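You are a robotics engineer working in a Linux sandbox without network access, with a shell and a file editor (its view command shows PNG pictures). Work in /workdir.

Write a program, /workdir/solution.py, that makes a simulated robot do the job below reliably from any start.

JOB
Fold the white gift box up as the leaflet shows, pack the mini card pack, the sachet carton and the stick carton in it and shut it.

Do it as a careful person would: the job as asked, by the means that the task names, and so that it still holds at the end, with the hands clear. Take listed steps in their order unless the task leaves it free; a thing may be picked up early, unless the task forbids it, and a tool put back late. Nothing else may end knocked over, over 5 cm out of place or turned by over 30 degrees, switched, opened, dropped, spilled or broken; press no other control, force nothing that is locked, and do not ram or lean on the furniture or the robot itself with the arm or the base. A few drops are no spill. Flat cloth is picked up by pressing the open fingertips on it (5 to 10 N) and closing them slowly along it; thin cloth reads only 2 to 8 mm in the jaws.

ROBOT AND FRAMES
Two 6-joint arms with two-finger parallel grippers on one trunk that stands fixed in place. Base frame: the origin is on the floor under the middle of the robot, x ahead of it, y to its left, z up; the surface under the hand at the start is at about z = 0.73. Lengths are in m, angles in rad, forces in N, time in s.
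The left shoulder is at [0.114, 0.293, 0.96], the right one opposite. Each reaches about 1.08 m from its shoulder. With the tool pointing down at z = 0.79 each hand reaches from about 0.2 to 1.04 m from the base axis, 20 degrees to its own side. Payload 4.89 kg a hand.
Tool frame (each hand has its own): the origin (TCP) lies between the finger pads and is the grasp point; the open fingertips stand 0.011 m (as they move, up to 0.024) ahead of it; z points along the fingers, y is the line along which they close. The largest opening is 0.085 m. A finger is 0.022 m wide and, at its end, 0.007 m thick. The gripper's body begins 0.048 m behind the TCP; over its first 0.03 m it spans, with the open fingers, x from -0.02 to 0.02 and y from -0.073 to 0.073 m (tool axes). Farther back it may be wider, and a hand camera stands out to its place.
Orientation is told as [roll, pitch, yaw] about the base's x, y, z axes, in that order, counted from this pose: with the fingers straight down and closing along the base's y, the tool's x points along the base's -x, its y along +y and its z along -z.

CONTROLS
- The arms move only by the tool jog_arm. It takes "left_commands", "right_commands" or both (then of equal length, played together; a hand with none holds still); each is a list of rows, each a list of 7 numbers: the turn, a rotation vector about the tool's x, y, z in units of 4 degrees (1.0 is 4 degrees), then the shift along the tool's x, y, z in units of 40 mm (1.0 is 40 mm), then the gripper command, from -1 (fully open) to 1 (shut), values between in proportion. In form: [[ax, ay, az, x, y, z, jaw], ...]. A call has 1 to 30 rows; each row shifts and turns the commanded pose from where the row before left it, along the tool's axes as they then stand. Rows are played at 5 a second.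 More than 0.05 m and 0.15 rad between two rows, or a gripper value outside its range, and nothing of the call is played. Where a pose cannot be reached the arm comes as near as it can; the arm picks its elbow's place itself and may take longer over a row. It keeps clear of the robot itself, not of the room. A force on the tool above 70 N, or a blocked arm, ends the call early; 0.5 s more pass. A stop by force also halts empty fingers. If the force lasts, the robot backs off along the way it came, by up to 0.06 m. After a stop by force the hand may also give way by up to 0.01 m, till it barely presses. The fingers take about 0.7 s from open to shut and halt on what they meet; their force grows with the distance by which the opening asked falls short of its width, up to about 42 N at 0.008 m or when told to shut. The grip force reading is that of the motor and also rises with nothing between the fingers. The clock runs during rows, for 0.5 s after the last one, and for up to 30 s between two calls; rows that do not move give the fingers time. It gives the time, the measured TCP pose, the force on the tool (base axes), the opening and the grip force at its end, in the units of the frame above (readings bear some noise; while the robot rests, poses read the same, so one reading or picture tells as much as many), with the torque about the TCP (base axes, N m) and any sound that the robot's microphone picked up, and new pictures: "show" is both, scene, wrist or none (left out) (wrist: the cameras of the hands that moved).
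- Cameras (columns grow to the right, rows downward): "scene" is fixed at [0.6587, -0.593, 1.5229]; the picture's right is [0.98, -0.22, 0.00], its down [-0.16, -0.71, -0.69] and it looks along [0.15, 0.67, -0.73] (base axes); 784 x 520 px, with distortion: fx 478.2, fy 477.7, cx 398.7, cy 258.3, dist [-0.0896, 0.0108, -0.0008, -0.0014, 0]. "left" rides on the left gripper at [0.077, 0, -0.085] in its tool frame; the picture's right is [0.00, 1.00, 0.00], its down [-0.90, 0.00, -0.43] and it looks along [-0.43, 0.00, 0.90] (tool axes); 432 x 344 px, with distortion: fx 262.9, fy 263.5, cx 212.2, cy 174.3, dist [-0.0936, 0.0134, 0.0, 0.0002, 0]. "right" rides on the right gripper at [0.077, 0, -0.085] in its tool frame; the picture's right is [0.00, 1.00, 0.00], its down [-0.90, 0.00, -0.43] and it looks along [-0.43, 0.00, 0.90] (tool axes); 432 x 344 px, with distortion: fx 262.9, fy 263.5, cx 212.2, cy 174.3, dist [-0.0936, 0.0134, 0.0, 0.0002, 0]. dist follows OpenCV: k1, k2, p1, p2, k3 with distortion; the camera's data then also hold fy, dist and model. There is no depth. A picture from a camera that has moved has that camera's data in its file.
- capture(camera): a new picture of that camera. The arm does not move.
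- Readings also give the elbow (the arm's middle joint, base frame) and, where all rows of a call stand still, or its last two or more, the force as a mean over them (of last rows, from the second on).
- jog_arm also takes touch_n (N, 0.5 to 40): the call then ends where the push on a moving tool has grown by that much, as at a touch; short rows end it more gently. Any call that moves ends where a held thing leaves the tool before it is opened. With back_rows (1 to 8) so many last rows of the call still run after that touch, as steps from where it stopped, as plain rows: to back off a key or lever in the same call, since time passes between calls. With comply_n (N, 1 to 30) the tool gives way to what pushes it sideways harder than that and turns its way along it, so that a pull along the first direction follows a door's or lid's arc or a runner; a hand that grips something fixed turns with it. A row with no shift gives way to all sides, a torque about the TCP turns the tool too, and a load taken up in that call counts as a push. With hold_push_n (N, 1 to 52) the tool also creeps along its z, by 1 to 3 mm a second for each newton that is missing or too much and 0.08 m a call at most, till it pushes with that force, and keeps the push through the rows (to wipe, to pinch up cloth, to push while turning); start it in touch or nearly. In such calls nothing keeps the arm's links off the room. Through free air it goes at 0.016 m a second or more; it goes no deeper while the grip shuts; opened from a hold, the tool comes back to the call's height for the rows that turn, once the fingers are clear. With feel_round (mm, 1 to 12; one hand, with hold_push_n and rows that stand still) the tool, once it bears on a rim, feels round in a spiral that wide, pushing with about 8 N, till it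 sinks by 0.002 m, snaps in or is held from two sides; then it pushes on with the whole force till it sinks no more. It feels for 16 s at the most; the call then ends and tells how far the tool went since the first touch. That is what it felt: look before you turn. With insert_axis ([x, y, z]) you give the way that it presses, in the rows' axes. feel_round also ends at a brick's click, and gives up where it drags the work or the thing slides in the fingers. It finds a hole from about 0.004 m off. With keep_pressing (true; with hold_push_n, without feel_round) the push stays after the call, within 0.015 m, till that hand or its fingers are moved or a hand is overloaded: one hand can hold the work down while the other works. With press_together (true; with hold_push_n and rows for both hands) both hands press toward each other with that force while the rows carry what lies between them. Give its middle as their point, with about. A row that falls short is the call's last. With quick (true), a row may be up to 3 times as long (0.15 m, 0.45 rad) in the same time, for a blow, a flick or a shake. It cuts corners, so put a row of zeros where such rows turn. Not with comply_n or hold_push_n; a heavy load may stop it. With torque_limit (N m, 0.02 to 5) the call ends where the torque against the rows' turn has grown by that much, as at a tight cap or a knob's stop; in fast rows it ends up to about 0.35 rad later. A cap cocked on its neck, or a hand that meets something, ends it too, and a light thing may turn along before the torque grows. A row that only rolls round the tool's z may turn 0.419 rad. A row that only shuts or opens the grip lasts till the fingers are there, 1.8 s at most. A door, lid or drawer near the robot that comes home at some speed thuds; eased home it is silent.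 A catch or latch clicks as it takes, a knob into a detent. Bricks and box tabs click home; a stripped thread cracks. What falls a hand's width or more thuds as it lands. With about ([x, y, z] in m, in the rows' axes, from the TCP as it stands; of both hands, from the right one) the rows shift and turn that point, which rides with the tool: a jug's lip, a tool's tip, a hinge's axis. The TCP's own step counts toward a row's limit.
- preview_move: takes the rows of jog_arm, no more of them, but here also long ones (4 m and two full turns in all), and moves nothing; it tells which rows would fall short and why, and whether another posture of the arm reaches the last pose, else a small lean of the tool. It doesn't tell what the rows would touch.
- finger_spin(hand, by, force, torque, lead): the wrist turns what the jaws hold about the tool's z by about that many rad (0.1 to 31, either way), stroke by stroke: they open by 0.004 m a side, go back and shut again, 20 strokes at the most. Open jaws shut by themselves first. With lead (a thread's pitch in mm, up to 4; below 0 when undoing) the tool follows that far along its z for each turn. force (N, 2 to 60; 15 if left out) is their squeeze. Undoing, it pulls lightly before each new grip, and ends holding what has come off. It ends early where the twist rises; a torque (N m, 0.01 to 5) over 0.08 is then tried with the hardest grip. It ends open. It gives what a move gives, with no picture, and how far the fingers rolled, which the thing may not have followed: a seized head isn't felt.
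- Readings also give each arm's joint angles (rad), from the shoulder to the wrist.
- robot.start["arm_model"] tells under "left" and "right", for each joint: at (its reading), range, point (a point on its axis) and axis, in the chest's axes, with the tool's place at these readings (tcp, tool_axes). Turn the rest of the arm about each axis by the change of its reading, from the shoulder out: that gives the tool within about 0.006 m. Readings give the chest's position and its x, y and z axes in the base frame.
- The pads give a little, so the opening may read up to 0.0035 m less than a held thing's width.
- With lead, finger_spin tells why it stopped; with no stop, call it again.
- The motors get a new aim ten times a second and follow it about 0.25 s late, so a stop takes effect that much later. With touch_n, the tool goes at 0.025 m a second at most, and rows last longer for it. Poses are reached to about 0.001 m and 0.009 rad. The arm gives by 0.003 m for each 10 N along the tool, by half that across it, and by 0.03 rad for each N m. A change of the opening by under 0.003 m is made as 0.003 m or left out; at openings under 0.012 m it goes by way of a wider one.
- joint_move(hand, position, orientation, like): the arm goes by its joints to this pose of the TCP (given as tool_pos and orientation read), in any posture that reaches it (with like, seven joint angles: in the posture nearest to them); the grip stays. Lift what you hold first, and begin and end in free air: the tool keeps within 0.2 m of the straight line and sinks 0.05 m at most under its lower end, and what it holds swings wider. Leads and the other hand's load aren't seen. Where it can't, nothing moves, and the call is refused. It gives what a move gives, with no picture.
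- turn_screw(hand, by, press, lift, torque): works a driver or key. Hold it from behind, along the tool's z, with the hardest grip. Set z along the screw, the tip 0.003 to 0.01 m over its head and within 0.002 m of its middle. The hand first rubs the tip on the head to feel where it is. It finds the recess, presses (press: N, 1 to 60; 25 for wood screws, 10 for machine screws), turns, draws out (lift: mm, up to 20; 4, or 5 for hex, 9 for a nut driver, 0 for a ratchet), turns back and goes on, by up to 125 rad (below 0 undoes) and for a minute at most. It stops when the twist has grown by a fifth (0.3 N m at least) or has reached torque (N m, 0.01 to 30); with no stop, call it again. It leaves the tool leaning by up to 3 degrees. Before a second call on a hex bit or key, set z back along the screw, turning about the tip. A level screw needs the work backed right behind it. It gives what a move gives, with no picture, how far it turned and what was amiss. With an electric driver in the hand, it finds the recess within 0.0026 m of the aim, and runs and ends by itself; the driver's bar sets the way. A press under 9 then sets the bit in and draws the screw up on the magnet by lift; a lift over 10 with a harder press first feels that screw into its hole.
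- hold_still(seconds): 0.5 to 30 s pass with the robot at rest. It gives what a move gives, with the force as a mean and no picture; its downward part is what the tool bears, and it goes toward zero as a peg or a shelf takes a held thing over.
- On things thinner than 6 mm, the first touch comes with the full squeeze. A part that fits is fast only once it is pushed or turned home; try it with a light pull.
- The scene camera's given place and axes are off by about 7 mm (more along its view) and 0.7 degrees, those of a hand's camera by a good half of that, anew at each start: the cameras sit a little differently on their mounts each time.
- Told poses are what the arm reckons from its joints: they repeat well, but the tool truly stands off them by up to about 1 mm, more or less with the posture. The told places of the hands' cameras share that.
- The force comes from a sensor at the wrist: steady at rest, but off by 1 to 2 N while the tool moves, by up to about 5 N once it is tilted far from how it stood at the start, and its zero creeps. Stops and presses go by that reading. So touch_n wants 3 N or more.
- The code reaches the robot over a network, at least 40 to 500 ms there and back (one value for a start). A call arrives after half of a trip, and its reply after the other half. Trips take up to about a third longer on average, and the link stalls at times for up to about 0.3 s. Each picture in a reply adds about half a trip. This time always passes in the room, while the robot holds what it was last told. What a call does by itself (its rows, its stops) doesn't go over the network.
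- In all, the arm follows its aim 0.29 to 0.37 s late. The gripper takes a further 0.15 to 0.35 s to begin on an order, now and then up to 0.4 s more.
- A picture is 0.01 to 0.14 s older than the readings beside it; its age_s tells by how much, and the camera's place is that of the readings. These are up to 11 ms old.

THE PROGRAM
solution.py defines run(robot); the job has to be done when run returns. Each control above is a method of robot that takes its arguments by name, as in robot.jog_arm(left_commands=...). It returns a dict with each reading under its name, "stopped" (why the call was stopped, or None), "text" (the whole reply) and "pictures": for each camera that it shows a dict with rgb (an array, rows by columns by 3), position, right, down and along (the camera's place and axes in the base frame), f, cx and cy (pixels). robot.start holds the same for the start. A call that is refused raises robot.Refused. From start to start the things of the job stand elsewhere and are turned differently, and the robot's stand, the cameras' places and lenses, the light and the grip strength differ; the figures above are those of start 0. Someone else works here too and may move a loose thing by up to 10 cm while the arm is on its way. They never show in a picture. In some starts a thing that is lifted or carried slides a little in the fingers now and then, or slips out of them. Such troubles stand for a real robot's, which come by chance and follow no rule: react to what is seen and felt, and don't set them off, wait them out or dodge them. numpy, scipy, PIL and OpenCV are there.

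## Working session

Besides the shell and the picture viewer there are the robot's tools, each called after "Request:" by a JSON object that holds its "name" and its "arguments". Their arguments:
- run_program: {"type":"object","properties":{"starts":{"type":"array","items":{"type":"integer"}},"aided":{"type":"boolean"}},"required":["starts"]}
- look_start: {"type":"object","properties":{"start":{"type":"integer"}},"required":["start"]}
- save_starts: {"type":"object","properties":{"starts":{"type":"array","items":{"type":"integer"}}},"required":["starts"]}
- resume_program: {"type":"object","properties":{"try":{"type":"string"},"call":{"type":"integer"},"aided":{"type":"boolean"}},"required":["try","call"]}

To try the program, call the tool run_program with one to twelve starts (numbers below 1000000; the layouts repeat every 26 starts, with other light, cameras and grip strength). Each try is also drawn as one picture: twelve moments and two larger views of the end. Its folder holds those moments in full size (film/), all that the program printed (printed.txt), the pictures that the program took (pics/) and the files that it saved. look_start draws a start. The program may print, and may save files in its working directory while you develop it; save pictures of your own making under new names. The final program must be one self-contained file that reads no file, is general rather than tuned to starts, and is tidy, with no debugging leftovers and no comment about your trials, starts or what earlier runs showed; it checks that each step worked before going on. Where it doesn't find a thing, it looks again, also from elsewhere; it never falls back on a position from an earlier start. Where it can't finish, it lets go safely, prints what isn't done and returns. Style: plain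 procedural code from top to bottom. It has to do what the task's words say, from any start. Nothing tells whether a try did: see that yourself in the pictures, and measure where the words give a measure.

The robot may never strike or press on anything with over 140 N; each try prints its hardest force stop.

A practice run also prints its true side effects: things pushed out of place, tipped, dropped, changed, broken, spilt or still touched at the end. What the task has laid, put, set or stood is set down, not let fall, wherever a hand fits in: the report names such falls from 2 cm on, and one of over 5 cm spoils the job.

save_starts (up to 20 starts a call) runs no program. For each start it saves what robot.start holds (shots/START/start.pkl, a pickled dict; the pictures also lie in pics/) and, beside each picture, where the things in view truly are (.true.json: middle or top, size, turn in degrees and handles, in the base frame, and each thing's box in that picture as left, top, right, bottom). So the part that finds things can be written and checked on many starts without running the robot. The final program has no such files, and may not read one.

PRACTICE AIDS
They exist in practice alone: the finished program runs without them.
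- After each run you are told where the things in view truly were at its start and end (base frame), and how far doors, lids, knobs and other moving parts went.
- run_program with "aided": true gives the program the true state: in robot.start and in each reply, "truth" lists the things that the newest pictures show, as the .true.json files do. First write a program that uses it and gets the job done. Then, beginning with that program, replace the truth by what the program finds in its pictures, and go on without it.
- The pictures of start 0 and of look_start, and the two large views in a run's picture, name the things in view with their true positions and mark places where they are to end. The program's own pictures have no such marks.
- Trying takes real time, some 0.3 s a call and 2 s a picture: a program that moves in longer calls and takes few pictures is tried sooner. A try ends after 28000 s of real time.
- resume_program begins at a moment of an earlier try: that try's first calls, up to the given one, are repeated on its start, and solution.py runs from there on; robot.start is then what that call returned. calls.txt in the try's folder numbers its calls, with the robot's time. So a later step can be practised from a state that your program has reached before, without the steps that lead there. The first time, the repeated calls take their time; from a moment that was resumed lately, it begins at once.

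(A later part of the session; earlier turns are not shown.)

Request:
{"name": "run_program", "arguments": {"starts": [131,109,110,114,116,118,121,122,123,124,126,127]}}

```text
start 131: the program ran to its end; ended at 818 s after 291 calls; force stops 0; side effects: none; picture: runs/079_start131/film.png
truly, at the start (base frame, m): white gift box middle [0.554, -0.578, 0.731], turned 133.0 degrees; mini card pack middle [0.801, -0.339, 0.742], turned 2.0 degrees; white gift box inside top [0.553, -0.579, 0.733], turned 133.0 degrees; sachet carton middle [0.798, -0.259, 0.742], turned 1.0 degrees; stick carton middle [0.803, -0.406, 0.742], turned 3.0 degrees; white gift box back wall middle [0.473, -0.654, 0.731], turned to -0.0 degrees (shut 90.0, open 0.0); white gift box right side middle [0.464, -0.483, 0.731], turned to 0.0 degrees (shut 90.0, open 0.0); white gift box front wall middle [0.635, -0.502, 0.731], turned to -0.0 degrees (shut 90.0, open 0.0); white gift box wall top middle [0.658, -0.479, 0.731], turned to -0.0 degrees (shut 90.0, open 0.0); white gift box left side middle [0.644, -0.673, 0.731], turned to 0.0 degrees (shut 90.0, open 0.0); white gift box right back ear middle [0.386, -0.556, 0.731], turned to 0.0 degrees (shut 90.0, open 0.0); white gift box right front ear middle [0.543, -0.409, 0.731], turned to -0.0 degrees (shut 90.0, open 0.0); white gift box inner wall middle [0.681, -0.458, 0.731], turned to -0.0 degrees (shut 90.0, open 0.0); white gift box left back ear middle [0.565, -0.746, 0.731], turned to 0.0 degrees (shut 90.0, open 0.0); white gift box left front ear middle [0.722, -0.599, 0.731], turned to -0.0 degrees (shut 90.0, open 0.0); white gift box lid middle [0.397, -0.726, 0.731], turned to 0.0 degrees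 (shut 90.0, open 0.0)
truly, at the end (base frame, m): mini card pack middle [0.623, -0.485, 0.741], turned -45.0 degrees; sachet carton middle [0.561, -0.424, 0.741], turned -45.0 degrees; stick carton middle [0.549, -0.494, 0.741], turned -45.0 degrees; white gift box lid middle [0.583, -0.463, 0.789], turned to 92.7 degrees (shut 90.0, open 0.0); white gift box wall top middle [0.643, -0.403, 0.79], turned to 85.8 degrees (shut 90.0, open 0.0); white gift box left side middle [0.659, -0.53, 0.761], turned to 89.6 degrees (shut 90.0, open 0.0); white gift box lid flap middle [0.637, -0.409, 0.763], turned to 87.2 degrees (shut 90.0, open 0.0); white gift box inner wall middle [0.641, -0.405, 0.761], turned to 93.4 degrees (shut 90.0, open 0.0); white gift box front wall middle [0.646, -0.4, 0.761], turned to 89.5 degrees (shut 90.0, open 0.0); white gift box back wall middle [0.529, -0.516, 0.761], turned to 87.9 degrees (shut 90.0, open 0.0); white gift box right lid wing middle [0.518, -0.393, 0.766], turned to 94.1 degrees (shut 90.0, open 0.0); white gift box right side middle [0.516, -0.386, 0.761], turned to 89.5 degrees (shut 90.0, open 0.0); gift tray middle [0.8, -0.327, 0.736], turned 2.0 degrees; box leaflet middle [0.754, -0.831, 0.863], turned -126.0 degrees
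truly, parts that move: white gift box back wall turns from 90 (shut) to 0 (open) degrees: -0 at the start, -0.4 to 90.4 on the way, 87.9 at the end; white gift box right side turns from 90 (shut) to 0 (open) degrees: 0 at the start, 0 to 146.8 on the way, 89.5 at the end; white gift box front wall turns from 90 (shut) to 0 (open) degrees: -0 at the start, -0 to 90.5 on the way, 89.5 at the end; white gift box wall top turns from 90 (shut) to 0 (open) degrees: -0 at the start, -0 to 93.5 on the way, 85.8 at the end; white gift box left side turns from 90 (shut) to 0 (open) degrees: 0 at the start, 0 to 147.7 on the way, 89.6 at the end; white gift box right back ear turns from 90 (shut) to 0 (open) degrees: 0 at the start, -27.9 to 158.6 on the way, 89.6 at the end; white gift box right front ear turns from 90 (shut) to 0 (open) degrees: -0 at the start, -27.9 to 153.2 on the way, 89.6 at the end; white gift box inner wall turns from 90 (shut) to 0 (open) degrees: -0 at the start, -0 to 109.4 on the way, 93.4 at the end
The box is folded, packed and shut.

start 109: the program ran to its end; ended at 773 s after 284 calls; force stops 0; side effects: none; picture: runs/079_start109/film.png
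truly, at the start (base frame, m): white gift box middle [0.778, -0.005, 0.731], turned 180.0 degrees; mini card pack middle [0.794, 0.345, 0.742], turned -166.0 degrees; white gift box inside top [0.778, -0.006, 0.733], turned 180.0 degrees; sachet carton middle [0.814, 0.267, 0.742], turned -167.0 degrees; stick carton middle [0.777, 0.41, 0.742], turned -165.0 degrees; white gift box right back ear middle [0.647, -0.112, 0.731], turned to 0.0 degrees (shut 90.0, open 0.0); white gift box right lid wing middle [0.658, -0.224, 0.731], turned to 0.0 degrees (shut 90.0, open 0.0); white gift box right side middle [0.647, -0.005, 0.731], turned to 0.0 degrees (shut 90.0, open 0.0); white gift box lid middle [0.778, -0.221, 0.731], turned to 0.0 degrees (shut 90.0, open 0.0); white gift box back wall middle [0.778, -0.115, 0.731], turned to -0.0 degrees (shut 90.0, open 0.0); white gift box lid flap middle [0.778, -0.322, 0.731], turned to 0.0 degrees (shut 90.0, open 0.0); white gift box right front ear middle [0.648, 0.103, 0.731], turned to -0.0 degrees (shut 90.0, open 0.0); white gift box left lid wing middle [0.897, -0.224, 0.731], turned to 0.0 degrees (shut 90.0, open 0.0); white gift box left back ear middle [0.908, -0.112, 0.731], turned to 0.0 degrees (shut 90.0, open 0.0); white gift box front wall middle [0.778, 0.106, 0.731], turned to -0.0 degrees (shut 90.0, open 0.0); gift tray middle [0.797, 0.333, 0.736], turned -166.0 degrees
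truly, at the end (base frame, m): white gift box middle [0.689, -0.03, 0.731], turned -179.0 degrees; mini card pack middle [0.732, -0.025, 0.741], turned -179.0 degrees; white gift box inside top [0.689, -0.032, 0.733], turned -179.0 degrees; sachet carton middle [0.646, -0.027, 0.741], turned -179.0 degrees; stick carton middle [0.688, -0.083, 0.741], turned -179.0 degrees; white gift box lid middle [0.689, -0.036, 0.788], turned to 92.1 degrees (shut 90.0, open 0.0); white gift box wall top middle [0.688, 0.048, 0.79], turned to 89.2 degrees (shut 90.0, open 0.0); white gift box left lid wing middle [0.784, -0.032, 0.766], turned to 94.1 degrees (shut 90.0, open 0.0); white gift box left side middle [0.791, -0.029, 0.761], turned to 89.4 degrees (shut 90.0, open 0.0); white gift box left back ear middle [0.762, -0.108, 0.761], turned to 89.5 degrees (shut 90.0, open 0.0); white gift box lid flap middle [0.688, 0.041, 0.762], turned to 87.9 degrees (shut 90.0, open 0.0); white gift box inner wall middle [0.688, 0.045, 0.761], turned to 90.1 degrees (shut 90.0, open 0.0); white gift box back wall middle [0.69, -0.112, 0.761], turned to 88.9 degrees (shut 90.0, open 0.0); white gift box front wall middle [0.688, 0.052, 0.761], turned to 89.5 degrees (shut 90.0, open 0.0); white gift box right lid wing middle [0.594, -0.034, 0.766], turned to 94.3 degrees (shut 90.0, open 0.0); white gift box right back ear middle [0.617, -0.109, 0.761], turned to 89.5 degrees (shut 90.0, open 0.0)
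truly, parts that move: white gift box right back ear turns from 90 (shut) to 0 (open) degrees: 0 at the start, -42.5 to 153.5 on the way, 89.5 at the end; white gift box right lid wing turns from 90 (shut) to 0 (open) degrees: 0 at the start, 0 to 160.1 on the way, 94.3 at the end; white gift box right side turns from 90 (shut) to 0 (open) degrees: 0 at the start, 0 to 150.6 on the way, 89.4 at the end; white gift box lid turns from 90 (shut) to 0 (open) degrees: 0 at the start, -0.5 to 92.1 on the way, 92.1 at the end; white gift box back wall turns from 90 (shut) to 0 (open) degrees: -0 at the start, -0.2 to 90.4 on the way, 88.9 at the end; white gift box lid flap turns from 90 (shut) to 0 (open) degrees: 0 at the start, 0 to 134.4 on the way, 87.9 at the end; white gift box right front ear turns from 90 (shut) to 0 (open) degrees: -0 at the start, -42.5 to 155 on the way, 89.6 at the end; white gift box left lid wing turns from 90 (shut) to 0 (open) degrees: 0 at the start, 0 to 160 on the way, 94.1 at the end
The box is folded, packed and shut.

start 110: the program ran to its end; ended at 796 s after 290 calls; force stops 0; side effects: none; picture: runs/079_start110/film.png
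truly, at the start (base frame, m): white gift box middle [0.748, 0.012, 0.731], turned 178.0 degrees; mini card pack middle [0.887, 0.376, 0.742], turned 139.0 degrees; white gift box inside top [0.748, 0.01, 0.733], turned 178.0 degrees; sachet carton middle [0.835, 0.316, 0.742], turned 138.0 degrees; stick carton middle [0.931, 0.427, 0.742], turned 140.0 degrees; white gift box lid middle [0.74, -0.205, 0.731], turned to 0.0 degrees (shut 90.0, open 0.0); white gift box right lid wing middle [0.62, -0.203, 0.731], turned to 0.0 degrees (shut 90.0, open 0.0); white gift box back wall middle [0.744, -0.099, 0.731], turned to -0.0 degrees (shut 90.0, open 0.0); white gift box right back ear middle [0.614, -0.091, 0.731], turned to 0.0 degrees (shut 90.0, open 0.0); white gift box lid flap middle [0.736, -0.305, 0.731], turned to 0.0 degrees (shut 90.0, open 0.0); white gift box left lid wing middle [0.859, -0.213, 0.731], turned to 0.0 degrees (shut 90.0, open 0.0); white gift box left back ear middle [0.874, -0.101, 0.731], turned to 0.0 degrees (shut 90.0, open 0.0); white gift box right side middle [0.618, 0.017, 0.731], turned to 0.0 degrees (shut 90.0, open 0.0); white gift box left side middle [0.879, 0.006, 0.731], turned to 0.0 degrees (shut 90.0, open 0.0); white gift box right front ear middle [0.622, 0.124, 0.731], turned to -0.0 degrees (shut 90.0, open 0.0); white gift box front wall middle [0.753, 0.122, 0.731], turned to -0.0 degrees (shut 90.0, open 0.0)
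truly, at the end (base frame, m): white gift box middle [0.69, -0.029, 0.731], turned -180.0 degrees; mini card pack middle [0.736, -0.024, 0.741], turned -180.0 degrees; white gift box inside top [0.69, -0.031, 0.733], turned -180.0 degrees; sachet carton middle [0.646, -0.024, 0.741], turned 180.0 degrees; stick carton middle [0.688, -0.083, 0.741], turned -180.0 degrees; white gift box lid middle [0.69, -0.036, 0.789], turned to 92.5 degrees (shut 90.0, open 0.0); white gift box wall top middle [0.69, 0.049, 0.789], turned to 90.8 degrees (shut 90.0, open 0.0); white gift box left lid wing middle [0.785, -0.033, 0.767], turned to 95.4 degrees (shut 90.0, open 0.0); white gift box left side middle [0.792, -0.029, 0.761], turned to 89.4 degrees (shut 90.0, open 0.0); white gift box lid flap middle [0.69, 0.041, 0.764], turned to 87.4 degrees (shut 90.0, open 0.0); white gift box left back ear middle [0.762, -0.108, 0.761], turned to 89.5 degrees (shut 90.0, open 0.0); white gift box inner wall middle [0.69, 0.045, 0.761], turned to 88.5 degrees (shut 90.0, open 0.0); white gift box back wall middle [0.69, -0.112, 0.761], turned to 87.9 degrees (shut 90.0, open 0.0); white gift box front wall middle [0.69, 0.053, 0.761], turned to 89.5 degrees (shut 90.0, open 0.0); white gift box right lid wing middle [0.594, -0.033, 0.767], turned to 94.2 degrees (shut 90.0, open 0.0); white gift box right back ear middle [0.618, -0.108, 0.761], turned to 89.5 degrees (shut 90.0, open 0.0)
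truly, parts that move: white gift box lid turns from 90 (shut) to 0 (open) degrees: 0 at the start, -0.5 to 92.5 on the way, 92.5 at the end; white gift box right lid wing turns from 90 (shut) to 0 (open) degrees: 0 at the start, 0 to 159.7 on the way, 94.2 at the end; white gift box back wall turns from 90 (shut) to 0 (open) degrees: -0 at the start, -0.2 to 90.4 on the way, 87.9 at the end; white gift box right back ear turns from 90 (shut) to 0 (open) degrees: 0 at the start, -31.9 to 154.7 on the way, 89.5 at the end; white gift box lid flap turns from 90 (shut) to 0 (open) degrees: 0 at the start, 0 to 135.4 on the way, 87.4 at the end; white gift box left lid wing turns from 90 (shut) to 0 (open) degrees: 0 at the start, 0 to 162 on the way, 95.4 at the end; white gift box left back ear turns from 90 (shut) to 0 (open) degrees: 0 at the start, -27.9 to 156.2 on the way, 89.5 at the end; white gift box right side turns from 90 (shut) to 0 (open) degrees: 0 at the start, 0 to 148 on the way, 89.4 at the end
The box is folded, packed and shut.

start 114: the program ran to its end; ended at 828 s after 290 calls; force stops 0; side effects: none; picture: runs/079_start114/film.png
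truly, at the start (base frame, m): white gift box middle [0.779, 0.053, 0.731], turned 165.0 degrees; mini card pack middle [0.906, 0.329, 0.742], turned 78.0 degrees; white gift box inside top [0.779, 0.051, 0.733], turned 165.0 degrees; sachet carton middle [0.828, 0.345, 0.742], turned 77.0 degrees; stick carton middle [0.972, 0.315, 0.742], turned 79.0 degrees; white gift box right lid wing middle [0.606, -0.127, 0.731], turned to 0.0 degrees (shut 90.0, open 0.0); white gift box right back ear middle [0.625, -0.016, 0.731], turned to 0.0 degrees (shut 90.0, open 0.0); white gift box back wall middle [0.75, -0.054, 0.731], turned to -0.0 degrees (shut 90.0, open 0.0); white gift box lid middle [0.722, -0.156, 0.731], turned to 0.0 degrees (shut 90.0, open 0.0); white gift box right side middle [0.653, 0.087, 0.731], turned to -0.0 degrees (shut 90.0, open 0.0); white gift box lid flap middle [0.695, -0.253, 0.731], turned to 0.0 degrees (shut 90.0, open 0.0); white gift box left lid wing middle [0.836, -0.191, 0.731], turned to 0.0 degrees (shut 90.0, open 0.0); white gift box left back ear middle [0.876, -0.086, 0.731], turned to 0.0 degrees (shut 90.0, open 0.0); white gift box right front ear middle [0.682, 0.191, 0.731], turned to -0.0 degrees (shut 90.0, open 0.0); white gift box left side middle [0.905, 0.018, 0.731], turned to 0.0 degrees (shut 90.0, open 0.0); white gift box front wall middle [0.808, 0.16, 0.731], turned to -0.0 degrees (shut 90.0, open 0.0)
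truly, at the end (base frame, m): white gift box middle [0.742, -0.034, 0.731], turned 180.0 degrees; mini card pack middle [0.787, -0.029, 0.741], turned -1.0 degrees; white gift box inside top [0.742, -0.036, 0.733], turned 180.0 degrees; sachet carton middle [0.698, -0.028, 0.741], turned 0.0 degrees; stick carton middle [0.743, -0.087, 0.741], turned 0.0 degrees; white gift box lid middle [0.742, -0.041, 0.789], turned to 92.4 degrees (shut 90.0, open 0.0); white gift box wall top middle [0.742, 0.044, 0.789], turned to 93.6 degrees (shut 90.0, open 0.0); white gift box left lid wing middle [0.837, -0.038, 0.767], turned to 94.2 degrees (shut 90.0, open 0.0); white gift box back wall middle [0.741, -0.117, 0.761], turned to 87.9 degrees (shut 90.0, open 0.0); white gift box lid flap middle [0.742, 0.036, 0.764], turned to 87.5 degrees (shut 90.0, open 0.0); white gift box left back ear middle [0.814, -0.113, 0.761], turned to 89.5 degrees (shut 90.0, open 0.0); white gift box left side middle [0.843, -0.034, 0.761], turned to 89.7 degrees (shut 90.0, open 0.0); white gift box inner wall middle [0.742, 0.04, 0.761], turned to 85.6 degrees (shut 90.0, open 0.0); white gift box right lid wing middle [0.647, -0.038, 0.767], turned to 95.6 degrees (shut 90.0, open 0.0); white gift box front wall middle [0.742, 0.048, 0.761], turned to 89.5 degrees (shut 90.0, open 0.0); white gift box right back ear middle [0.669, -0.112, 0.761], turned to 89.7 degrees (shut 90.0, open 0.0)
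truly, parts that move: white gift box right lid wing turns from 90 (shut) to 0 (open) degrees: 0 at the start, 0 to 162.1 on the way, 95.6 at the end; white gift box right back ear turns from 90 (shut) to 0 (open) degrees: 0 at the start, -43 to 157.8 on the way, 89.7 at the end; white gift box back wall turns from 90 (shut) to 0 (open) degrees: -0 at the start, -0.1 to 90.4 on the way, 87.9 at the end; white gift box lid turns from 90 (shut) to 0 (open) degrees: 0 at the start, -0.5 to 92.4 on the way, 92.4 at the end; white gift box right side turns from 90 (shut) to 0 (open) degrees: -0 at the start, -0 to 150.7 on the way, 89.8 at the end; white gift box lid flap turns from 90 (shut) to 0 (open) degrees: 0 at the start, 0 to 133.1 on the way, 87.5 at the end; white gift box left lid wing turns from 90 (shut) to 0 (open) degrees: 0 at the start, 0 to 159.8 on the way, 94.2 at the end; white gift box left back ear turns from 90 (shut) to 0 (open) degrees: 0 at the start, -27.6 to 152.9 on the way, 89.5 at the end
The box is folded, packed and shut.

start 116: the program ran to its end; ended at 781 s after 288 calls; force stops 0; side effects: none; picture: runs/079_start116/film.png
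truly, at the start (base frame, m): white gift box middle [0.806, 0.021, 0.731], turned 167.0 degrees; mini card pack middle [0.891, 0.336, 0.742], turned 94.0 degrees; white gift box inside top [0.806, 0.019, 0.733], turned 167.0 degrees; sachet carton middle [0.812, 0.33, 0.742], turned 93.0 degrees; stick carton middle [0.958, 0.341, 0.742], turned 95.0 degrees; white gift box right lid wing middle [0.642, -0.167, 0.731], turned to 0.0 degrees (shut 90.0, open 0.0); white gift box right back ear middle [0.656, -0.055, 0.731], turned to 0.0 degrees (shut 90.0, open 0.0); white gift box right side middle [0.679, 0.05, 0.731], turned to 0.0 degrees (shut 90.0, open 0.0); white gift box lid middle [0.759, -0.19, 0.731], turned to 0.0 degrees (shut 90.0, open 0.0); white gift box back wall middle [0.782, -0.087, 0.731], turned to -0.0 degrees (shut 90.0, open 0.0); white gift box lid flap middle [0.737, -0.288, 0.731], turned to 0.0 degrees (shut 90.0, open 0.0); white gift box right front ear middle [0.703, 0.155, 0.731], turned to -0.0 degrees (shut 90.0, open 0.0); white gift box left lid wing middle [0.875, -0.219, 0.731], turned to 0.0 degrees (shut 90.0, open 0.0)
truly, at the end (base frame, m): white gift box middle [0.69, -0.031, 0.731], turned -180.0 degrees; mini card pack middle [0.735, -0.027, 0.741], turned -180.0 degrees; white gift box inside top [0.69, -0.033, 0.733], turned -180.0 degrees; sachet carton middle [0.647, -0.028, 0.741], turned -180.0 degrees; stick carton middle [0.687, -0.085, 0.741], turned -180.0 degrees; white gift box lid middle [0.69, -0.038, 0.789], turned to 92.3 degrees (shut 90.0, open 0.0); white gift box wall top middle [0.689, 0.047, 0.79], turned to 88.3 degrees (shut 90.0, open 0.0); white gift box left lid wing middle [0.785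, -0.034, 0.767], turned to 94.7 degrees (shut 90.0, open 0.0); white gift box left side middle [0.792, -0.03, 0.761], turned to 89.4 degrees (shut 90.0, open 0.0); white gift box lid flap middle [0.689, 0.039, 0.765], turned to 87.6 degrees (shut 90.0, open 0.0); white gift box left back ear middle [0.763, -0.109, 0.761], turned to 89.5 degrees (shut 90.0, open 0.0); white gift box inner wall middle [0.689, 0.043, 0.761], turned to 91.0 degrees (shut 90.0, open 0.0); white gift box back wall middle [0.691, -0.114, 0.761], turned to 87.8 degrees (shut 90.0, open 0.0); white gift box front wall middle [0.689, 0.051, 0.761], turned to 89.5 degrees (shut 90.0, open 0.0); white gift box right lid wing middle [0.595, -0.036, 0.767], turned to 94.5 degrees (shut 90.0, open 0.0); white gift box right back ear middle [0.618, -0.11, 0.761], turned to 89.5 degrees (shut 90.0, open 0.0)
truly, parts that move: white gift box right lid wing turns from 90 (shut) to 0 (open) degrees: 0 at the start, 0 to 160.4 on the way, 94.5 at the end; white gift box right back ear turns from 90 (shut) to 0 (open) degrees: 0 at the start, -48.9 to 156.6 on the way, 89.5 at the end; white gift box right side turns from 90 (shut) to 0 (open) degrees: 0 at the start, 0 to 152.3 on the way, 89.4 at the end; white gift box lid turns from 90 (shut) to 0 (open) degrees: 0 at the start, -0.5 to 92.3 on the way, 92.3 at the end; white gift box back wall turns from 90 (shut) to 0 (open) degrees: -0 at the start, -0.1 to 90.4 on the way, 87.8 at the end; white gift box lid flap turns from 90 (shut) to 0 (open) degrees: 0 at the start, 0 to 136.7 on the way, 87.6 at the end; white gift box right front ear turns from 90 (shut) to 0 (open) degrees: -0 at the start, -49 to 155.7 on the way, 89.6 at the end; white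 gift box left lid wing turns from 90 (shut) to 0 (open) degrees: 0 at the start, 0 to 160.9 on the way, 94.7 at the end
The box is folded, packed and shut.

start 118: the program ran to its end; ended at 810 s after 291 calls; force stops 0; side effects: none; picture: runs/079_start118/film.png
truly, at the start (base frame, m): white gift box middle [0.734, 0.15, 0.731], turned -169.0 degrees; mini card pack middle [0.688, 0.512, 0.742], turned -163.0 degrees; white gift box inside top [0.735, 0.148, 0.733], turned -169.0 degrees; sachet carton middle [0.711, 0.436, 0.742], turned -164.0 degrees; stick carton middle [0.669, 0.576, 0.742], turned -162.0 degrees; white gift box right back ear middle [0.627, 0.019, 0.731], turned to 0.0 degrees (shut 90.0, open 0.0); white gift box right lid wing middle [0.66, -0.089, 0.731], turned to 0.0 degrees (shut 90.0, open 0.0); white gift box right side middle [0.606, 0.124, 0.731], turned to 0.0 degrees (shut 90.0, open 0.0); white gift box back wall middle [0.756, 0.041, 0.731], turned to -0.0 degrees (shut 90.0, open 0.0); white gift box lid middle [0.777, -0.062, 0.731], turned to 0.0 degrees (shut 90.0, open 0.0); gift tray middle [0.691, 0.501, 0.736], turned -163.0 degrees; white gift box right front ear middle [0.585, 0.23, 0.731], turned to -0.0 degrees (shut 90.0, open 0.0); white gift box lid flap middle [0.797, -0.161, 0.731], turned to 0.0 degrees (shut 90.0, open 0.0); white gift box inner wall middle [0.7, 0.321, 0.731], turned to -0.0 degrees (shut 90.0, open 0.0); white gift box front wall middle [0.713, 0.258, 0.731], turned to -0.0 degrees (shut 90.0, open 0.0); white gift box left lid wing middle [0.895, -0.042, 0.731], turned to 0.0 degrees (shut 90.0, open 0.0)
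truly, at the end (base frame, m): white gift box middle [0.689, -0.027, 0.731], turned -180.0 degrees; mini card pack middle [0.732, -0.024, 0.741], turned 179.0 degrees; white gift box inside top [0.689, -0.028, 0.733], turned -180.0 degrees; sachet carton middle [0.647, -0.025, 0.741], turned 179.0 degrees; stick carton middle [0.686, -0.084, 0.741], turned 179.0 degrees; white gift box lid middle [0.689, -0.034, 0.789], turned to 92.6 degrees (shut 90.0, open 0.0); white gift box wall top middle [0.689, 0.052, 0.789], turned to 93.2 degrees (shut 90.0, open 0.0); white gift box left lid wing middle [0.784, -0.03, 0.766], turned to 95.6 degrees (shut 90.0, open 0.0); white gift box left side middle [0.791, -0.026, 0.761], turned to 89.6 degrees (shut 90.0, open 0.0); white gift box left back ear middle [0.762, -0.105, 0.761], turned to 89.5 degrees (shut 90.0, open 0.0); white gift box lid flap middle [0.689, 0.044, 0.764], turned to 87.2 degrees (shut 90.0, open 0.0); white gift box back wall middle [0.69, -0.109, 0.761], turned to 87.9 degrees (shut 90.0, open 0.0); white gift box inner wall middle [0.689, 0.048, 0.761], turned to 86.1 degrees (shut 90.0, open 0.0); white gift box front wall middle [0.689, 0.055, 0.761], turned to 89.5 degrees (shut 90.0, open 0.0); white gift box right lid wing middle [0.594, -0.031, 0.766], turned to 95.6 degrees (shut 90.0, open 0.0); white gift box right back ear middle [0.617, -0.105, 0.761], turned to 89.5 degrees (shut 90.0, open 0.0)
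truly, parts that move: white gift box right back ear turns from 90 (shut) to 0 (open) degrees: 0 at the start, -44.7 to 155.3 on the way, 89.5 at the end; white gift box right lid wing turns from 90 (shut) to 0 (open) degrees: 0 at the start, 0 to 162.3 on the way, 95.6 at the end; white gift box right side turns from 90 (shut) to 0 (open) degrees: 0 at the start, 0 to 151.2 on the way, 89.6 at the end; white gift box back wall turns from 90 (shut) to 0 (open) degrees: -0 at the start, -0.1 to 90.4 on the way, 87.9 at the end; white gift box lid turns from 90 (shut) to 0 (open) degrees: 0 at the start, -0.5 to 92.6 on the way, 92.6 at the end; white gift box right front ear turns from 90 (shut) to 0 (open) degrees: -0 at the start, -44.8 to 156.2 on the way, 89.6 at the end; white gift box lid flap turns from 90 (shut) to 0 (open) degrees: 0 at the start, 0 to 135.4 on the way, 87.2 at the end; white gift box inner wall turns from 90 (shut) to 0 (open) degrees: -0 at the start, -0 to 109.1 on the way, 86.1 at the end
The box is folded, packed and shut.

start 121: the program ran to its end; ended at 895 s after 306 calls; force stops 0; side effects: none; picture: runs/079_start121/film.png
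truly, at the start (base frame, m): white gift box middle [0.796, 0.04, 0.731], turned -173.0 degrees; mini card pack middle [0.813, 0.372, 0.742], turned 15.0 degrees; white gift box inside top [0.797, 0.038, 0.733], turned -173.0 degrees; sachet carton middle [0.792, 0.449, 0.742], turned 14.0 degrees; stick carton middle [0.831, 0.307, 0.742], turned 16.0 degrees; white gift box right back ear middle [0.679, -0.082, 0.731], turned to 0.0 degrees (shut 90.0, open 0.0); white gift box right lid wing middle [0.703, -0.192, 0.731], turned to 0.0 degrees (shut 90.0, open 0.0); white gift box right front ear middle [0.654, 0.132, 0.731], turned to -0.0 degrees (shut 90.0, open 0.0); white gift box right side middle [0.667, 0.025, 0.731], turned to 0.0 degrees (shut 90.0, open 0.0); gift tray middle [0.81, 0.383, 0.736], turned 15.0 degrees; white gift box inner wall middle [0.776, 0.214, 0.731], turned to -0.0 degrees (shut 90.0, open 0.0); white gift box lid middle [0.822, -0.175, 0.731], turned to 0.0 degrees (shut 90.0, open 0.0); white gift box back wall middle [0.809, -0.07, 0.731], turned to -0.0 degrees (shut 90.0, open 0.0); white gift box wall top middle [0.78, 0.182, 0.731], turned to -0.0 degrees (shut 90.0, open 0.0); white gift box front wall middle [0.783, 0.15, 0.731], turned to -0.0 degrees (shut 90.0, open 0.0); white gift box lid flap middle [0.833, -0.275, 0.731], turned to 0.0 degrees (shut 90.0, open 0.0)
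truly, at the end (base frame, m): white gift box middle [0.688, -0.027, 0.731], turned -179.0 degrees; mini card pack middle [0.733, -0.025, 0.741], turned 0.0 degrees; white gift box inside top [0.688, -0.029, 0.733], turned -179.0 degrees; sachet carton middle [0.644, -0.024, 0.741], turned 0.0 degrees; stick carton middle [0.686, -0.083, 0.741], turned 0.0 degrees; white gift box lid middle [0.688, -0.034, 0.789], turned to 92.3 degrees (shut 90.0, open 0.0); white gift box wall top middle [0.688, 0.051, 0.79], turned to 90.2 degrees (shut 90.0, open 0.0); white gift box left lid wing middle [0.784, -0.03, 0.767], turned to 94.2 degrees (shut 90.0, open 0.0); white gift box left side middle [0.79, -0.026, 0.761], turned to 89.5 degrees (shut 90.0, open 0.0); white gift box left back ear middle [0.761, -0.105, 0.761], turned to 89.5 degrees (shut 90.0, open 0.0); white gift box lid flap middle [0.688, 0.043, 0.765], turned to 87.6 degrees (shut 90.0, open 0.0); white gift box inner wall middle [0.688, 0.048, 0.761], turned to 89.1 degrees (shut 90.0, open 0.0); white gift box back wall middle [0.689, -0.11, 0.761], turned to 87.8 degrees (shut 90.0, open 0.0); white gift box front wall middle [0.688, 0.055, 0.761], turned to 89.5 degrees (shut 90.0, open 0.0); white gift box right lid wing middle [0.593, -0.032, 0.767], turned to 94.7 degrees (shut 90.0, open 0.0); white gift box right front ear middle [0.615, 0.051, 0.761], turned to 89.6 degrees (shut 90.0, open 0.0)
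truly, parts that move: white gift box right back ear turns from 90 (shut) to 0 (open) degrees: 0 at the start, -39 to 154.7 on the way, 89.5 at the end; white gift box right lid wing turns from 90 (shut) to 0 (open) degrees: 0 at the start, 0 to 160.6 on the way, 94.7 at the end; white gift box right front ear turns from 90 (shut) to 0 (open) degrees: -0 at the start, -39 to 155.9 on the way, 89.6 at the end; white gift box right side turns from 90 (shut) to 0 (open) degrees: 0 at the start, 0 to 149.7 on the way, 89.5 at the end; white gift box inner wall turns from 90 (shut) to 0 (open) degrees: -0 at the start, -0 to 109.2 on the way, 89.1 at the end; white gift box lid turns from 90 (shut) to 0 (open) degrees: 0 at the start, -0.4 to 92.5 on the way, 92.3 at the end; white gift box back wall turns from 90 (shut) to 0 (open) degrees: -0 at the start, -0.1 to 90.4 on the way, 87.8 at the end; white gift box wall top turns from 90 (shut) to 0 (open) degrees: -0 at the start, -0 to 97.9 on the way, 90.2 at the end
The box is folded, packed and shut.

start 122: the program ran to its end; ended at 857 s after 303 calls; force stops 0; side effects: none; picture: runs/079_start122/film.png
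truly, at the start (base frame, m): white gift box middle [0.812, 0.048, 0.731], turned 159.0 degrees; mini card pack middle [0.806, 0.445, 0.742], turned 151.0 degrees; white gift box inside top [0.811, 0.046, 0.733], turned 159.0 degrees; sachet carton middle [0.768, 0.376, 0.742], turned 150.0 degrees; stick carton middle [0.839, 0.504, 0.742], turned 152.0 degrees; white gift box right back ear middle [0.651, -0.005, 0.731], turned to 0.0 degrees (shut 90.0, open 0.0); white gift box right lid wing middle [0.62, -0.113, 0.731], turned to 0.0 degrees (shut 90.0, open 0.0); white gift box right side middle [0.69, 0.095, 0.731], turned to 0.0 degrees (shut 90.0, open 0.0); white gift box lid middle [0.733, -0.154, 0.731], turned to 0.0 degrees (shut 90.0, open 0.0); white gift box back wall middle [0.771, -0.056, 0.731], turned to -0.0 degrees (shut 90.0, open 0.0); white gift box lid flap middle [0.696, -0.248, 0.731], turned to -0.0 degrees (shut 90.0, open 0.0); white gift box right front ear middle [0.73, 0.195, 0.731], turned to -0.0 degrees (shut 90.0, open 0.0); gift tray middle [0.801, 0.435, 0.736], turned 151.0 degrees
truly, at the end (base frame, m): white gift box middle [0.74, -0.034, 0.731], turned -180.0 degrees; mini card pack middle [0.785, -0.028, 0.741], turned 180.0 degrees; white gift box inside top [0.74, -0.036, 0.733], turned -180.0 degrees; sachet carton middle [0.698, -0.029, 0.741], turned -179.0 degrees; stick carton middle [0.741, -0.087, 0.741], turned 180.0 degrees; white gift box lid middle [0.74, -0.041, 0.789], turned to 92.3 degrees (shut 90.0, open 0.0); white gift box wall top middle [0.74, 0.044, 0.79], turned to 90.3 degrees (shut 90.0, open 0.0); white gift box left lid wing middle [0.835, -0.038, 0.767], turned to 95.2 degrees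 (shut 90.0, open 0.0); white gift box back wall middle [0.74, -0.117, 0.761], turned to 87.9 degrees (shut 90.0, open 0.0); white gift box lid flap middle [0.74, 0.036, 0.764], turned to 87.5 degrees (shut 90.0, open 0.0); white gift box left back ear middle [0.812, -0.113, 0.761], turned to 89.5 degrees (shut 90.0, open 0.0); white gift box left side middle [0.842, -0.034, 0.761], turned to 89.5 degrees (shut 90.0, open 0.0); white gift box inner wall middle [0.74, 0.04, 0.761], turned to 89.0 degrees (shut 90.0, open 0.0); white gift box right lid wing middle [0.646, -0.038, 0.767], turned to 96.6 degrees (shut 90.0, open 0.0); white gift box front wall middle [0.74, 0.048, 0.761], turned to 89.5 degrees (shut 90.0, open 0.0); white gift box right back ear middle [0.668, -0.113, 0.761], turned to 89.5 degrees (shut 90.0, open 0.0)
truly, parts that move: white gift box right back ear turns from 90 (shut) to 0 (open) degrees: 0 at the start, -43.4 to 156.8 on the way, 89.5 at the end; white gift box right lid wing turns from 90 (shut) to 0 (open) degrees: 0 at the start, 0 to 164 on the way, 96.6 at the end; white gift box right side turns from 90 (shut) to 0 (open) degrees: 0 at the start, 0 to 150.8 on the way, 89.5 at the end; white gift box lid turns from 90 (shut) to 0 (open) degrees: 0 at the start, -0.5 to 92.5 on the way, 92.3 at the end; white gift box back wall turns from 90 (shut) to 0 (open) degrees: -0 at the start, -0.1 to 90.4 on the way, 87.9 at the end; white gift box lid flap turns from 90 (shut) to 0 (open) degrees: -0 at the start, -0 to 134.8 on the way, 87.5 at the end; white gift box right front ear turns from 90 (shut) to 0 (open) degrees: -0 at the start, -43.4 to 153.4 on the way, 89.6 at the end; white gift box left lid wing turns from 90 (shut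) to 0 (open) degrees: 0 at the start, 0 to 161.8 on the way, 95.2 at the end
Trouble: the stick carton is not in the fingers
The box is folded, packed and shut.

start 123: the program ran to its end; ended at 856 s after 326 calls; force stops 0; side effects: none; picture: runs/079_start123/film.png
truly, at the start (base frame, m): white gift box middle [0.78, 0.064, 0.731], turned 176.0 degrees; mini card pack middle [0.841, 0.441, 0.742], turned 130.0 degrees; white gift box inside top [0.78, 0.062, 0.733], turned 176.0 degrees; sachet carton middle [0.779, 0.39, 0.742], turned 129.0 degrees; stick carton middle [0.892, 0.484, 0.742], turned 131.0 degrees; white gift box right back ear middle [0.642, -0.034, 0.731], turned to 0.0 degrees (shut 90.0, open 0.0); white gift box right lid wing middle [0.645, -0.147, 0.731], turned to 0.0 degrees (shut 90.0, open 0.0); white gift box right side middle [0.65, 0.073, 0.731], turned to 0.0 degrees (shut 90.0, open 0.0); white gift box back wall middle [0.772, -0.047, 0.731], turned to -0.0 degrees (shut 90.0, open 0.0); white gift box lid middle [0.764, -0.152, 0.731], turned to 0.0 degrees (shut 90.0, open 0.0); white gift box right front ear middle [0.658, 0.181, 0.731], turned to -0.0 degrees (shut 90.0, open 0.0); white gift box lid flap middle [0.757, -0.253, 0.731], turned to 0.0 degrees (shut 90.0, open 0.0); white gift box front wall middle [0.789, 0.174, 0.731], turned to -0.0 degrees (shut 90.0, open 0.0); white gift box wall top middle [0.791, 0.206, 0.731], turned to -0.0 degrees (shut 90.0, open 0.0)
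truly, at the end (base frame, m): white gift box middle [0.741, -0.031, 0.731], turned -180.0 degrees; mini card pack middle [0.784, -0.025, 0.741], turned 178.0 degrees; white gift box inside top [0.741, -0.033, 0.733], turned -180.0 degrees; sachet carton middle [0.698, -0.03, 0.741], turned -180.0 degrees; stick carton middle [0.739, -0.085, 0.741], turned 180.0 degrees; white gift box lid middle [0.741, -0.039, 0.79], turned to 92.1 degrees (shut 90.0, open 0.0); white gift box wall top middle [0.741, 0.047, 0.79], turned to 88.5 degrees (shut 90.0, open 0.0); white gift box left lid wing middle [0.836, -0.035, 0.767], turned to 94.4 degrees (shut 90.0, open 0.0); white gift box back wall middle [0.741, -0.114, 0.761], turned to 87.8 degrees (shut 90.0, open 0.0); white gift box lid flap middle [0.741, 0.039, 0.765], turned to 87.7 degrees (shut 90.0, open 0.0); white gift box left back ear middle [0.813, -0.11, 0.761], turned to 89.5 degrees (shut 90.0, open 0.0); white gift box left side middle [0.842, -0.031, 0.761], turned to 89.6 degrees (shut 90.0, open 0.0); white gift box inner wall middle [0.741, 0.043, 0.761], turned to 90.8 degrees (shut 90.0, open 0.0); white gift box right lid wing middle [0.646, -0.035, 0.767], turned to 95.6 degrees (shut 90.0, open 0.0); white gift box front wall middle [0.741, 0.05, 0.761], turned to 89.5 degrees (shut 90.0, open 0.0); white gift box right back ear middle [0.668, -0.11, 0.761], turned to 89.5 degrees (shut 90.0, open 0.0)
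truly, parts that move: white gift box right back ear turns from 90 (shut) to 0 (open) degrees: 0 at the start, -37.6 to 156.5 on the way, 89.5 at the end; white gift box right lid wing turns from 90 (shut) to 0 (open) degrees: 0 at the start, 0 to 162.5 on the way, 95.6 at the end; white gift box right side turns from 90 (shut) to 0 (open) degrees: 0 at the start, 0 to 149.3 on the way, 89.5 at the end; white gift box back wall turns from 90 (shut) to 0 (open) degrees: -0 at the start, -0.1 to 90.4 on the way, 87.8 at the end; white gift box lid turns from 90 (shut) to 0 (open) degrees: 0 at the start, -0.6 to 92.1 on the way, 92.1 at the end; white gift box right front ear turns from 90 (shut) to 0 (open) degrees: -0 at the start, -37.7 to 153.5 on the way, 89.6 at the end; white gift box lid flap turns from 90 (shut) to 0 (open) degrees: 0 at the start, 0 to 133.1 on the way, 87.7 at the end; white gift box front wall turns from 90 (shut) to 0 (open) degrees: -0 at the start, -0 to 90.4 on the way, 89.5 at the end
Trouble: the item slipped out of the fingers
Trouble: the mini card pack is not in the fingers
The box is folded, packed and shut.

start 124: the program ran to its end; ended at 105 s after 43 calls; force stops 0; side effects: none; picture: runs/079_start124/film.png
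truly, at the start (base frame, m): white gift box middle [0.515, -0.587, 0.731], turned 153.0 degrees; mini card pack middle [0.755, -0.301, 0.742], turned 55.0 degrees; white gift box inside top [0.514, -0.588, 0.733], turned 153.0 degrees; sachet carton middle [0.689, -0.255, 0.742], turned 54.0 degrees; stick carton middle [0.81, -0.339, 0.742], turned 56.0 degrees; white gift box right front ear middle [0.449, -0.431, 0.731], turned to -0.0 degrees (shut 90.0, open 0.0); white gift box right side middle [0.399, -0.527, 0.731], turned to 0.0 degrees (shut 90.0, open 0.0); white gift box front wall middle [0.566, -0.488, 0.731], turned to -0.0 degrees (shut 90.0, open 0.0); white gift box right back ear middle [0.35, -0.622, 0.731], turned to 0.0 degrees (shut 90.0, open 0.0); white gift box wall top middle [0.581, -0.46, 0.731], turned to -0.0 degrees (shut 90.0, open 0.0); white gift box inner wall middle [0.596, -0.431, 0.731], turned to -0.0 degrees (shut 90.0, open 0.0); white gift box back wall middle [0.464, -0.685, 0.731], turned to -0.0 degrees (shut 90.0, open 0.0); white gift box right lid wing middle [0.308, -0.727, 0.731], turned to 0.0 degrees (shut 90.0, open 0.0); white gift box left front ear middle [0.68, -0.551, 0.731], turned to -0.0 degrees (shut 90.0, open 0.0); white gift box left side middle [0.631, -0.647, 0.731], turned to 0.0 degrees (shut 90.0, open 0.0); white gift box lid middle [0.415, -0.779, 0.731], turned to 0.0 degrees (shut 90.0, open 0.0)
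truly, at the end (base frame, m): white gift box middle [0.291, -0.656, 0.732], turned 158.0 degrees; mini card pack middle [0.755, -0.301, 0.742], turned 55.0 degrees; white gift box inside top [0.29, -0.658, 0.733], turned 158.0 degrees; sachet carton middle [0.689, -0.255, 0.742], turned 54.0 degrees; stick carton middle [0.81, -0.339, 0.742], turned 56.0 degrees; white gift box inner wall middle [0.355, -0.494, 0.732], turned to 0.0 degrees (shut 90.0, open 0.0); white gift box wall top middle [0.343, -0.523, 0.732], turned to -0.0 degrees (shut 90.0, open 0.0); white gift box front wall middle [0.331, -0.553, 0.732], turned to 0.0 degrees (shut 90.0, open 0.0); white gift box right front ear middle [0.209, -0.508, 0.732], turned to -0.0 degrees (shut 90.0, open 0.0); white gift box left front ear middle [0.452, -0.604, 0.732], turned to 0.3 degrees (shut 90.0, open 0.0); white gift box right side middle [0.169, -0.608, 0.732], turned to 0.3 degrees (shut 90.0, open 0.0); white gift box left side middle [0.412, -0.704, 0.732], turned to 0.4 degrees (shut 90.0, open 0.0); white gift box back wall middle [0.25, -0.759, 0.732], turned to -0.0 degrees (shut 90.0, open 0.0); white gift box left back ear middle [0.373, -0.804, 0.732], turned to 0.3 degrees (shut 90.0, open 0.0); white gift box right back ear middle [0.13, -0.709, 0.732], turned to 0.4 degrees (shut 90.0, open 0.0); white gift box lid middle [0.212, -0.858, 0.731], turned to 0.0 degrees (shut 90.0, open 0.0)
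truly, parts that move: white gift box right front ear turns from 90 (shut) to 0 (open) degrees: -0 at the start, -0 to -0 on the way, -0 at the end; white gift box right side turns from 90 (shut) to 0 (open) degrees: 0 at the start, 0 to 0.3 on the way, 0.3 at the end; white gift box front wall turns from 90 (shut) to 0 (open) degrees: -0 at the start, -0 to 0.2 on the way, 0 at the end; white gift box right back ear turns from 90 (shut) to 0 (open) degrees: 0 at the start, 0 to 0.4 on the way, 0.4 at the end; white gift box wall top turns from 90 (shut) to 0 (open) degrees: -0 at the start, -0 to -0 on the way, -0 at the end; white gift box inner wall turns from 90 (shut) to 0 (open) degrees: -0 at the start, -0 to -0 on the way, 0 at the end; white gift box back wall turns from 90 (shut) to 0 (open) degrees: -0 at the start, -0 to -0 on the way, -0 at the end; white gift box right lid wing turns from 90 (shut) to 0 (open) degrees: 0 at the start, 0 to 0.4 on the way, 0.4 at the end
Trouble: the left hand did not reach its place
Trouble: the left hand did not reach its place
Trouble: the left hand did not reach its place
Stopped: not in place: far side
Not done: folding up the sides, folding in the ears, locking the front wall, folding the wings and the flap, raising the lid, packing the three items, shutting the lid

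start 126: the program ran to its end; ended at 867 s after 305 calls; force stops 0; side effects: none; picture: runs/079_start126/film.png
truly, at the start (base frame, m): white gift box middle [0.756, -0.331, 0.731], turned 134.0 degrees; mini card pack middle [0.932, -0.037, 0.742], turned -39.0 degrees; white gift box inside top [0.755, -0.332, 0.733], turned 134.0 degrees; sachet carton middle [0.983, 0.025, 0.742], turned -40.0 degrees; stick carton middle [0.89, -0.088, 0.742], turned -38.0 degrees; white gift box back wall middle [0.677, -0.408, 0.731], turned to -0.0 degrees (shut 90.0, open 0.0); white gift box lid middle [0.601, -0.481, 0.731], turned to 0.0 degrees (shut 90.0, open 0.0); white gift box right back ear middle [0.588, -0.312, 0.731], turned to 0.0 degrees (shut 90.0, open 0.0); white gift box right lid wing middle [0.515, -0.398, 0.731], turned to 0.0 degrees (shut 90.0, open 0.0); white gift box left back ear middle [0.77, -0.5, 0.731], turned to 0.0 degrees (shut 90.0, open 0.0); white gift box right side middle [0.666, -0.237, 0.731], turned to 0.0 degrees (shut 90.0, open 0.0); white gift box left lid wing middle [0.681, -0.569, 0.731], turned to 0.0 degrees (shut 90.0, open 0.0); white gift box lid flap middle [0.528, -0.551, 0.731], turned to 0.0 degrees (shut 90.0, open 0.0); white gift box left side middle [0.847, -0.425, 0.731], turned to 0.0 degrees (shut 90.0, open 0.0); white gift box front wall middle [0.836, -0.254, 0.731], turned to -0.0 degrees (shut 90.0, open 0.0); white gift box right front ear middle [0.743, -0.162, 0.731], turned to -0.0 degrees (shut 90.0, open 0.0)
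truly, at the end (base frame, m): white gift box middle [0.656, -0.319, 0.731], turned 135.0 degrees; mini card pack middle [0.69, -0.347, 0.741], turned -45.0 degrees; sachet carton middle [0.629, -0.286, 0.741], turned -44.0 degrees; white gift box lid middle [0.651, -0.324, 0.788], turned to 93.1 degrees (shut 90.0, open 0.0); white gift box wall top middle [0.711, -0.263, 0.79], turned to 90.2 degrees (shut 90.0, open 0.0); white gift box left side middle [0.728, -0.39, 0.761], turned to 89.5 degrees (shut 90.0, open 0.0); white gift box lid flap middle [0.705, -0.269, 0.762], turned to 86.8 degrees (shut 90.0, open 0.0); white gift box inner wall middle [0.708, -0.265, 0.761], turned to 89.0 degrees (shut 90.0, open 0.0); white gift box back wall middle [0.598, -0.377, 0.761], turned to 87.9 degrees (shut 90.0, open 0.0); white gift box front wall middle [0.713, -0.26, 0.761], turned to 89.5 degrees (shut 90.0, open 0.0); white gift box right lid wing middle [0.585, -0.254, 0.766], turned to 92.3 degrees (shut 90.0, open 0.0); white gift box right front ear middle [0.66, -0.212, 0.761], turned to 89.6 degrees (shut 90.0, open 0.0); white gift box right side middle [0.584, -0.247, 0.761], turned to 89.7 degrees (shut 90.0, open 0.0); gift tray middle [0.94, -0.027, 0.736], turned -39.0 degrees; box leaflet middle [0.952, -0.561, 0.863], turned -133.0 degrees
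truly, parts that move: white gift box back wall turns from 90 (shut) to 0 (open) degrees: -0 at the start, -0.5 to 90.4 on the way, 87.9 at the end; white gift box lid turns from 90 (shut) to 0 (open) degrees: 0 at the start, -0.5 to 93.4 on the way, 93.1 at the end; white gift box right back ear turns from 90 (shut) to 0 (open) degrees: 0 at the start, -31 to 158.9 on the way, 90.2 at the end; white gift box right lid wing turns from 90 (shut) to 0 (open) degrees: 0 at the start, 0 to 156.7 on the way, 92.3 at the end; white gift box left back ear turns from 90 (shut) to 0 (open) degrees: 0 at the start, -28.2 to 152.3 on the way, 89.5 at the end; white gift box right side turns from 90 (shut) to 0 (open) degrees: 0 at the start, 0 to 147.8 on the way, 89.7 at the end; white gift box left lid wing turns from 90 (shut) to 0 (open) degrees: 0 at the start, 0 to 161.9 on the way, 95.4 at the end; white gift box lid flap turns from 90 (shut) to 0 (open) degrees: 0 at the start, 0 to 132.6 on the way, 86.8 at the end
The box is folded, packed and shut.

start 127: the program ran to its end; ended at 818 s after 290 calls; force stops 0; side effects: none; picture: runs/079_start127/film.png
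truly, at the start (base frame, m): white gift box middle [0.801, -0.004, 0.731], turned 156.0 degrees; mini card pack middle [0.818, 0.39, 0.742], turned 169.0 degrees; white gift box inside top [0.8, -0.005, 0.733], turned 156.0 degrees; sachet carton middle [0.802, 0.311, 0.742], turned 168.0 degrees; stick carton middle [0.831, 0.455, 0.742], turned 170.0 degrees; white gift box right lid wing middle [0.602, -0.155, 0.731], turned to 0.0 degrees (shut 90.0, open 0.0); white gift box right back ear middle [0.638, -0.048, 0.731], turned to 0.0 degrees (shut 90.0, open 0.0); white gift box lid middle [0.712, -0.201, 0.731], turned to 0.0 degrees (shut 90.0, open 0.0); white gift box lid flap middle [0.67, -0.293, 0.731], turned to 0.0 degrees (shut 90.0, open 0.0); white gift box back wall middle [0.755, -0.105, 0.731], turned to -0.0 degrees (shut 90.0, open 0.0); white gift box right side middle [0.682, 0.05, 0.731], turned to 0.0 degrees (shut 90.0, open 0.0); white gift box left lid wing middle [0.819, -0.253, 0.731], turned to 0.0 degrees (shut 90.0, open 0.0); white gift box left back ear middle [0.875, -0.156, 0.731], turned to 0.0 degrees (shut 90.0, open 0.0); white gift box right front ear middle [0.727, 0.148, 0.731], turned to -0.0 degrees (shut 90.0, open 0.0); gift tray middle [0.816, 0.378, 0.736], turned 169.0 degrees
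truly, at the end (base frame, m): white gift box middle [0.689, -0.03, 0.731], turned -180.0 degrees; mini card pack middle [0.733, -0.025, 0.741], turned 180.0 degrees; white gift box inside top [0.689, -0.031, 0.733], turned -180.0 degrees; sachet carton middle [0.646, -0.024, 0.741], turned 180.0 degrees; stick carton middle [0.692, -0.083, 0.741], turned -180.0 degrees; white gift box lid middle [0.689, -0.037, 0.79], turned to 91.6 degrees (shut 90.0, open 0.0); white gift box wall top middle [0.689, 0.049, 0.79], turned to 88.0 degrees (shut 90.0, open 0.0); white gift box left lid wing middle [0.784, -0.033, 0.768], turned to 95.0 degrees (shut 90.0, open 0.0); white gift box left side middle [0.791, -0.029, 0.761], turned to 89.6 degrees (shut 90.0, open 0.0); white gift box lid flap middle [0.689, 0.041, 0.766], turned to 88.1 degrees (shut 90.0, open 0.0); white gift box left back ear middle [0.762, -0.108, 0.761], turned to 89.5 degrees (shut 90.0, open 0.0); white gift box inner wall middle [0.689, 0.045, 0.761], turned to 91.3 degrees (shut 90.0, open 0.0); white gift box back wall middle [0.69, -0.112, 0.761], turned to 87.8 degrees (shut 90.0, open 0.0); white gift box front wall middle [0.689, 0.052, 0.761], turned to 89.5 degrees (shut 90.0, open 0.0); white gift box right lid wing middle [0.595, -0.034, 0.768], turned to 96.1 degrees (shut 90.0, open 0.0); white gift box right back ear middle [0.617, -0.109, 0.761], turned to 89.5 degrees (shut 90.0, open 0.0)
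truly, parts that move: white gift box right lid wing turns from 90 (shut) to 0 (open) degrees: 0 at the start, 0 to 163 on the way, 96.1 at the end; white gift box right back ear turns from 90 (shut) to 0 (open) degrees: 0 at the start, -48.3 to 153.9 on the way, 89.5 at the end; white gift box lid turns from 90 (shut) to 0 (open) degrees: 0 at the start, -0.5 to 91.8 on the way, 91.6 at the end; white gift box lid flap turns from 90 (shut) to 0 (open) degrees: 0 at the start, 0 to 134.4 on the way, 88.1 at the end; white gift box back wall turns from 90 (shut) to 0 (open) degrees: -0 at the start, -0.1 to 90.4 on the way, 87.8 at the end; white gift box right side turns from 90 (shut) to 0 (open) degrees: 0 at the start, 0 to 152.1 on the way, 89.4 at the end; white gift box left lid wing turns from 90 (shut) to 0 (open) degrees: 0 at the start, 0 to 161.3 on the way, 95 at the end; white gift box left back ear turns from 90 (shut) to 0 (open) degrees: 0 at the start, -27.9 to 153.5 on the way, 89.5 at the end
The box is folded, packed and shut.
```

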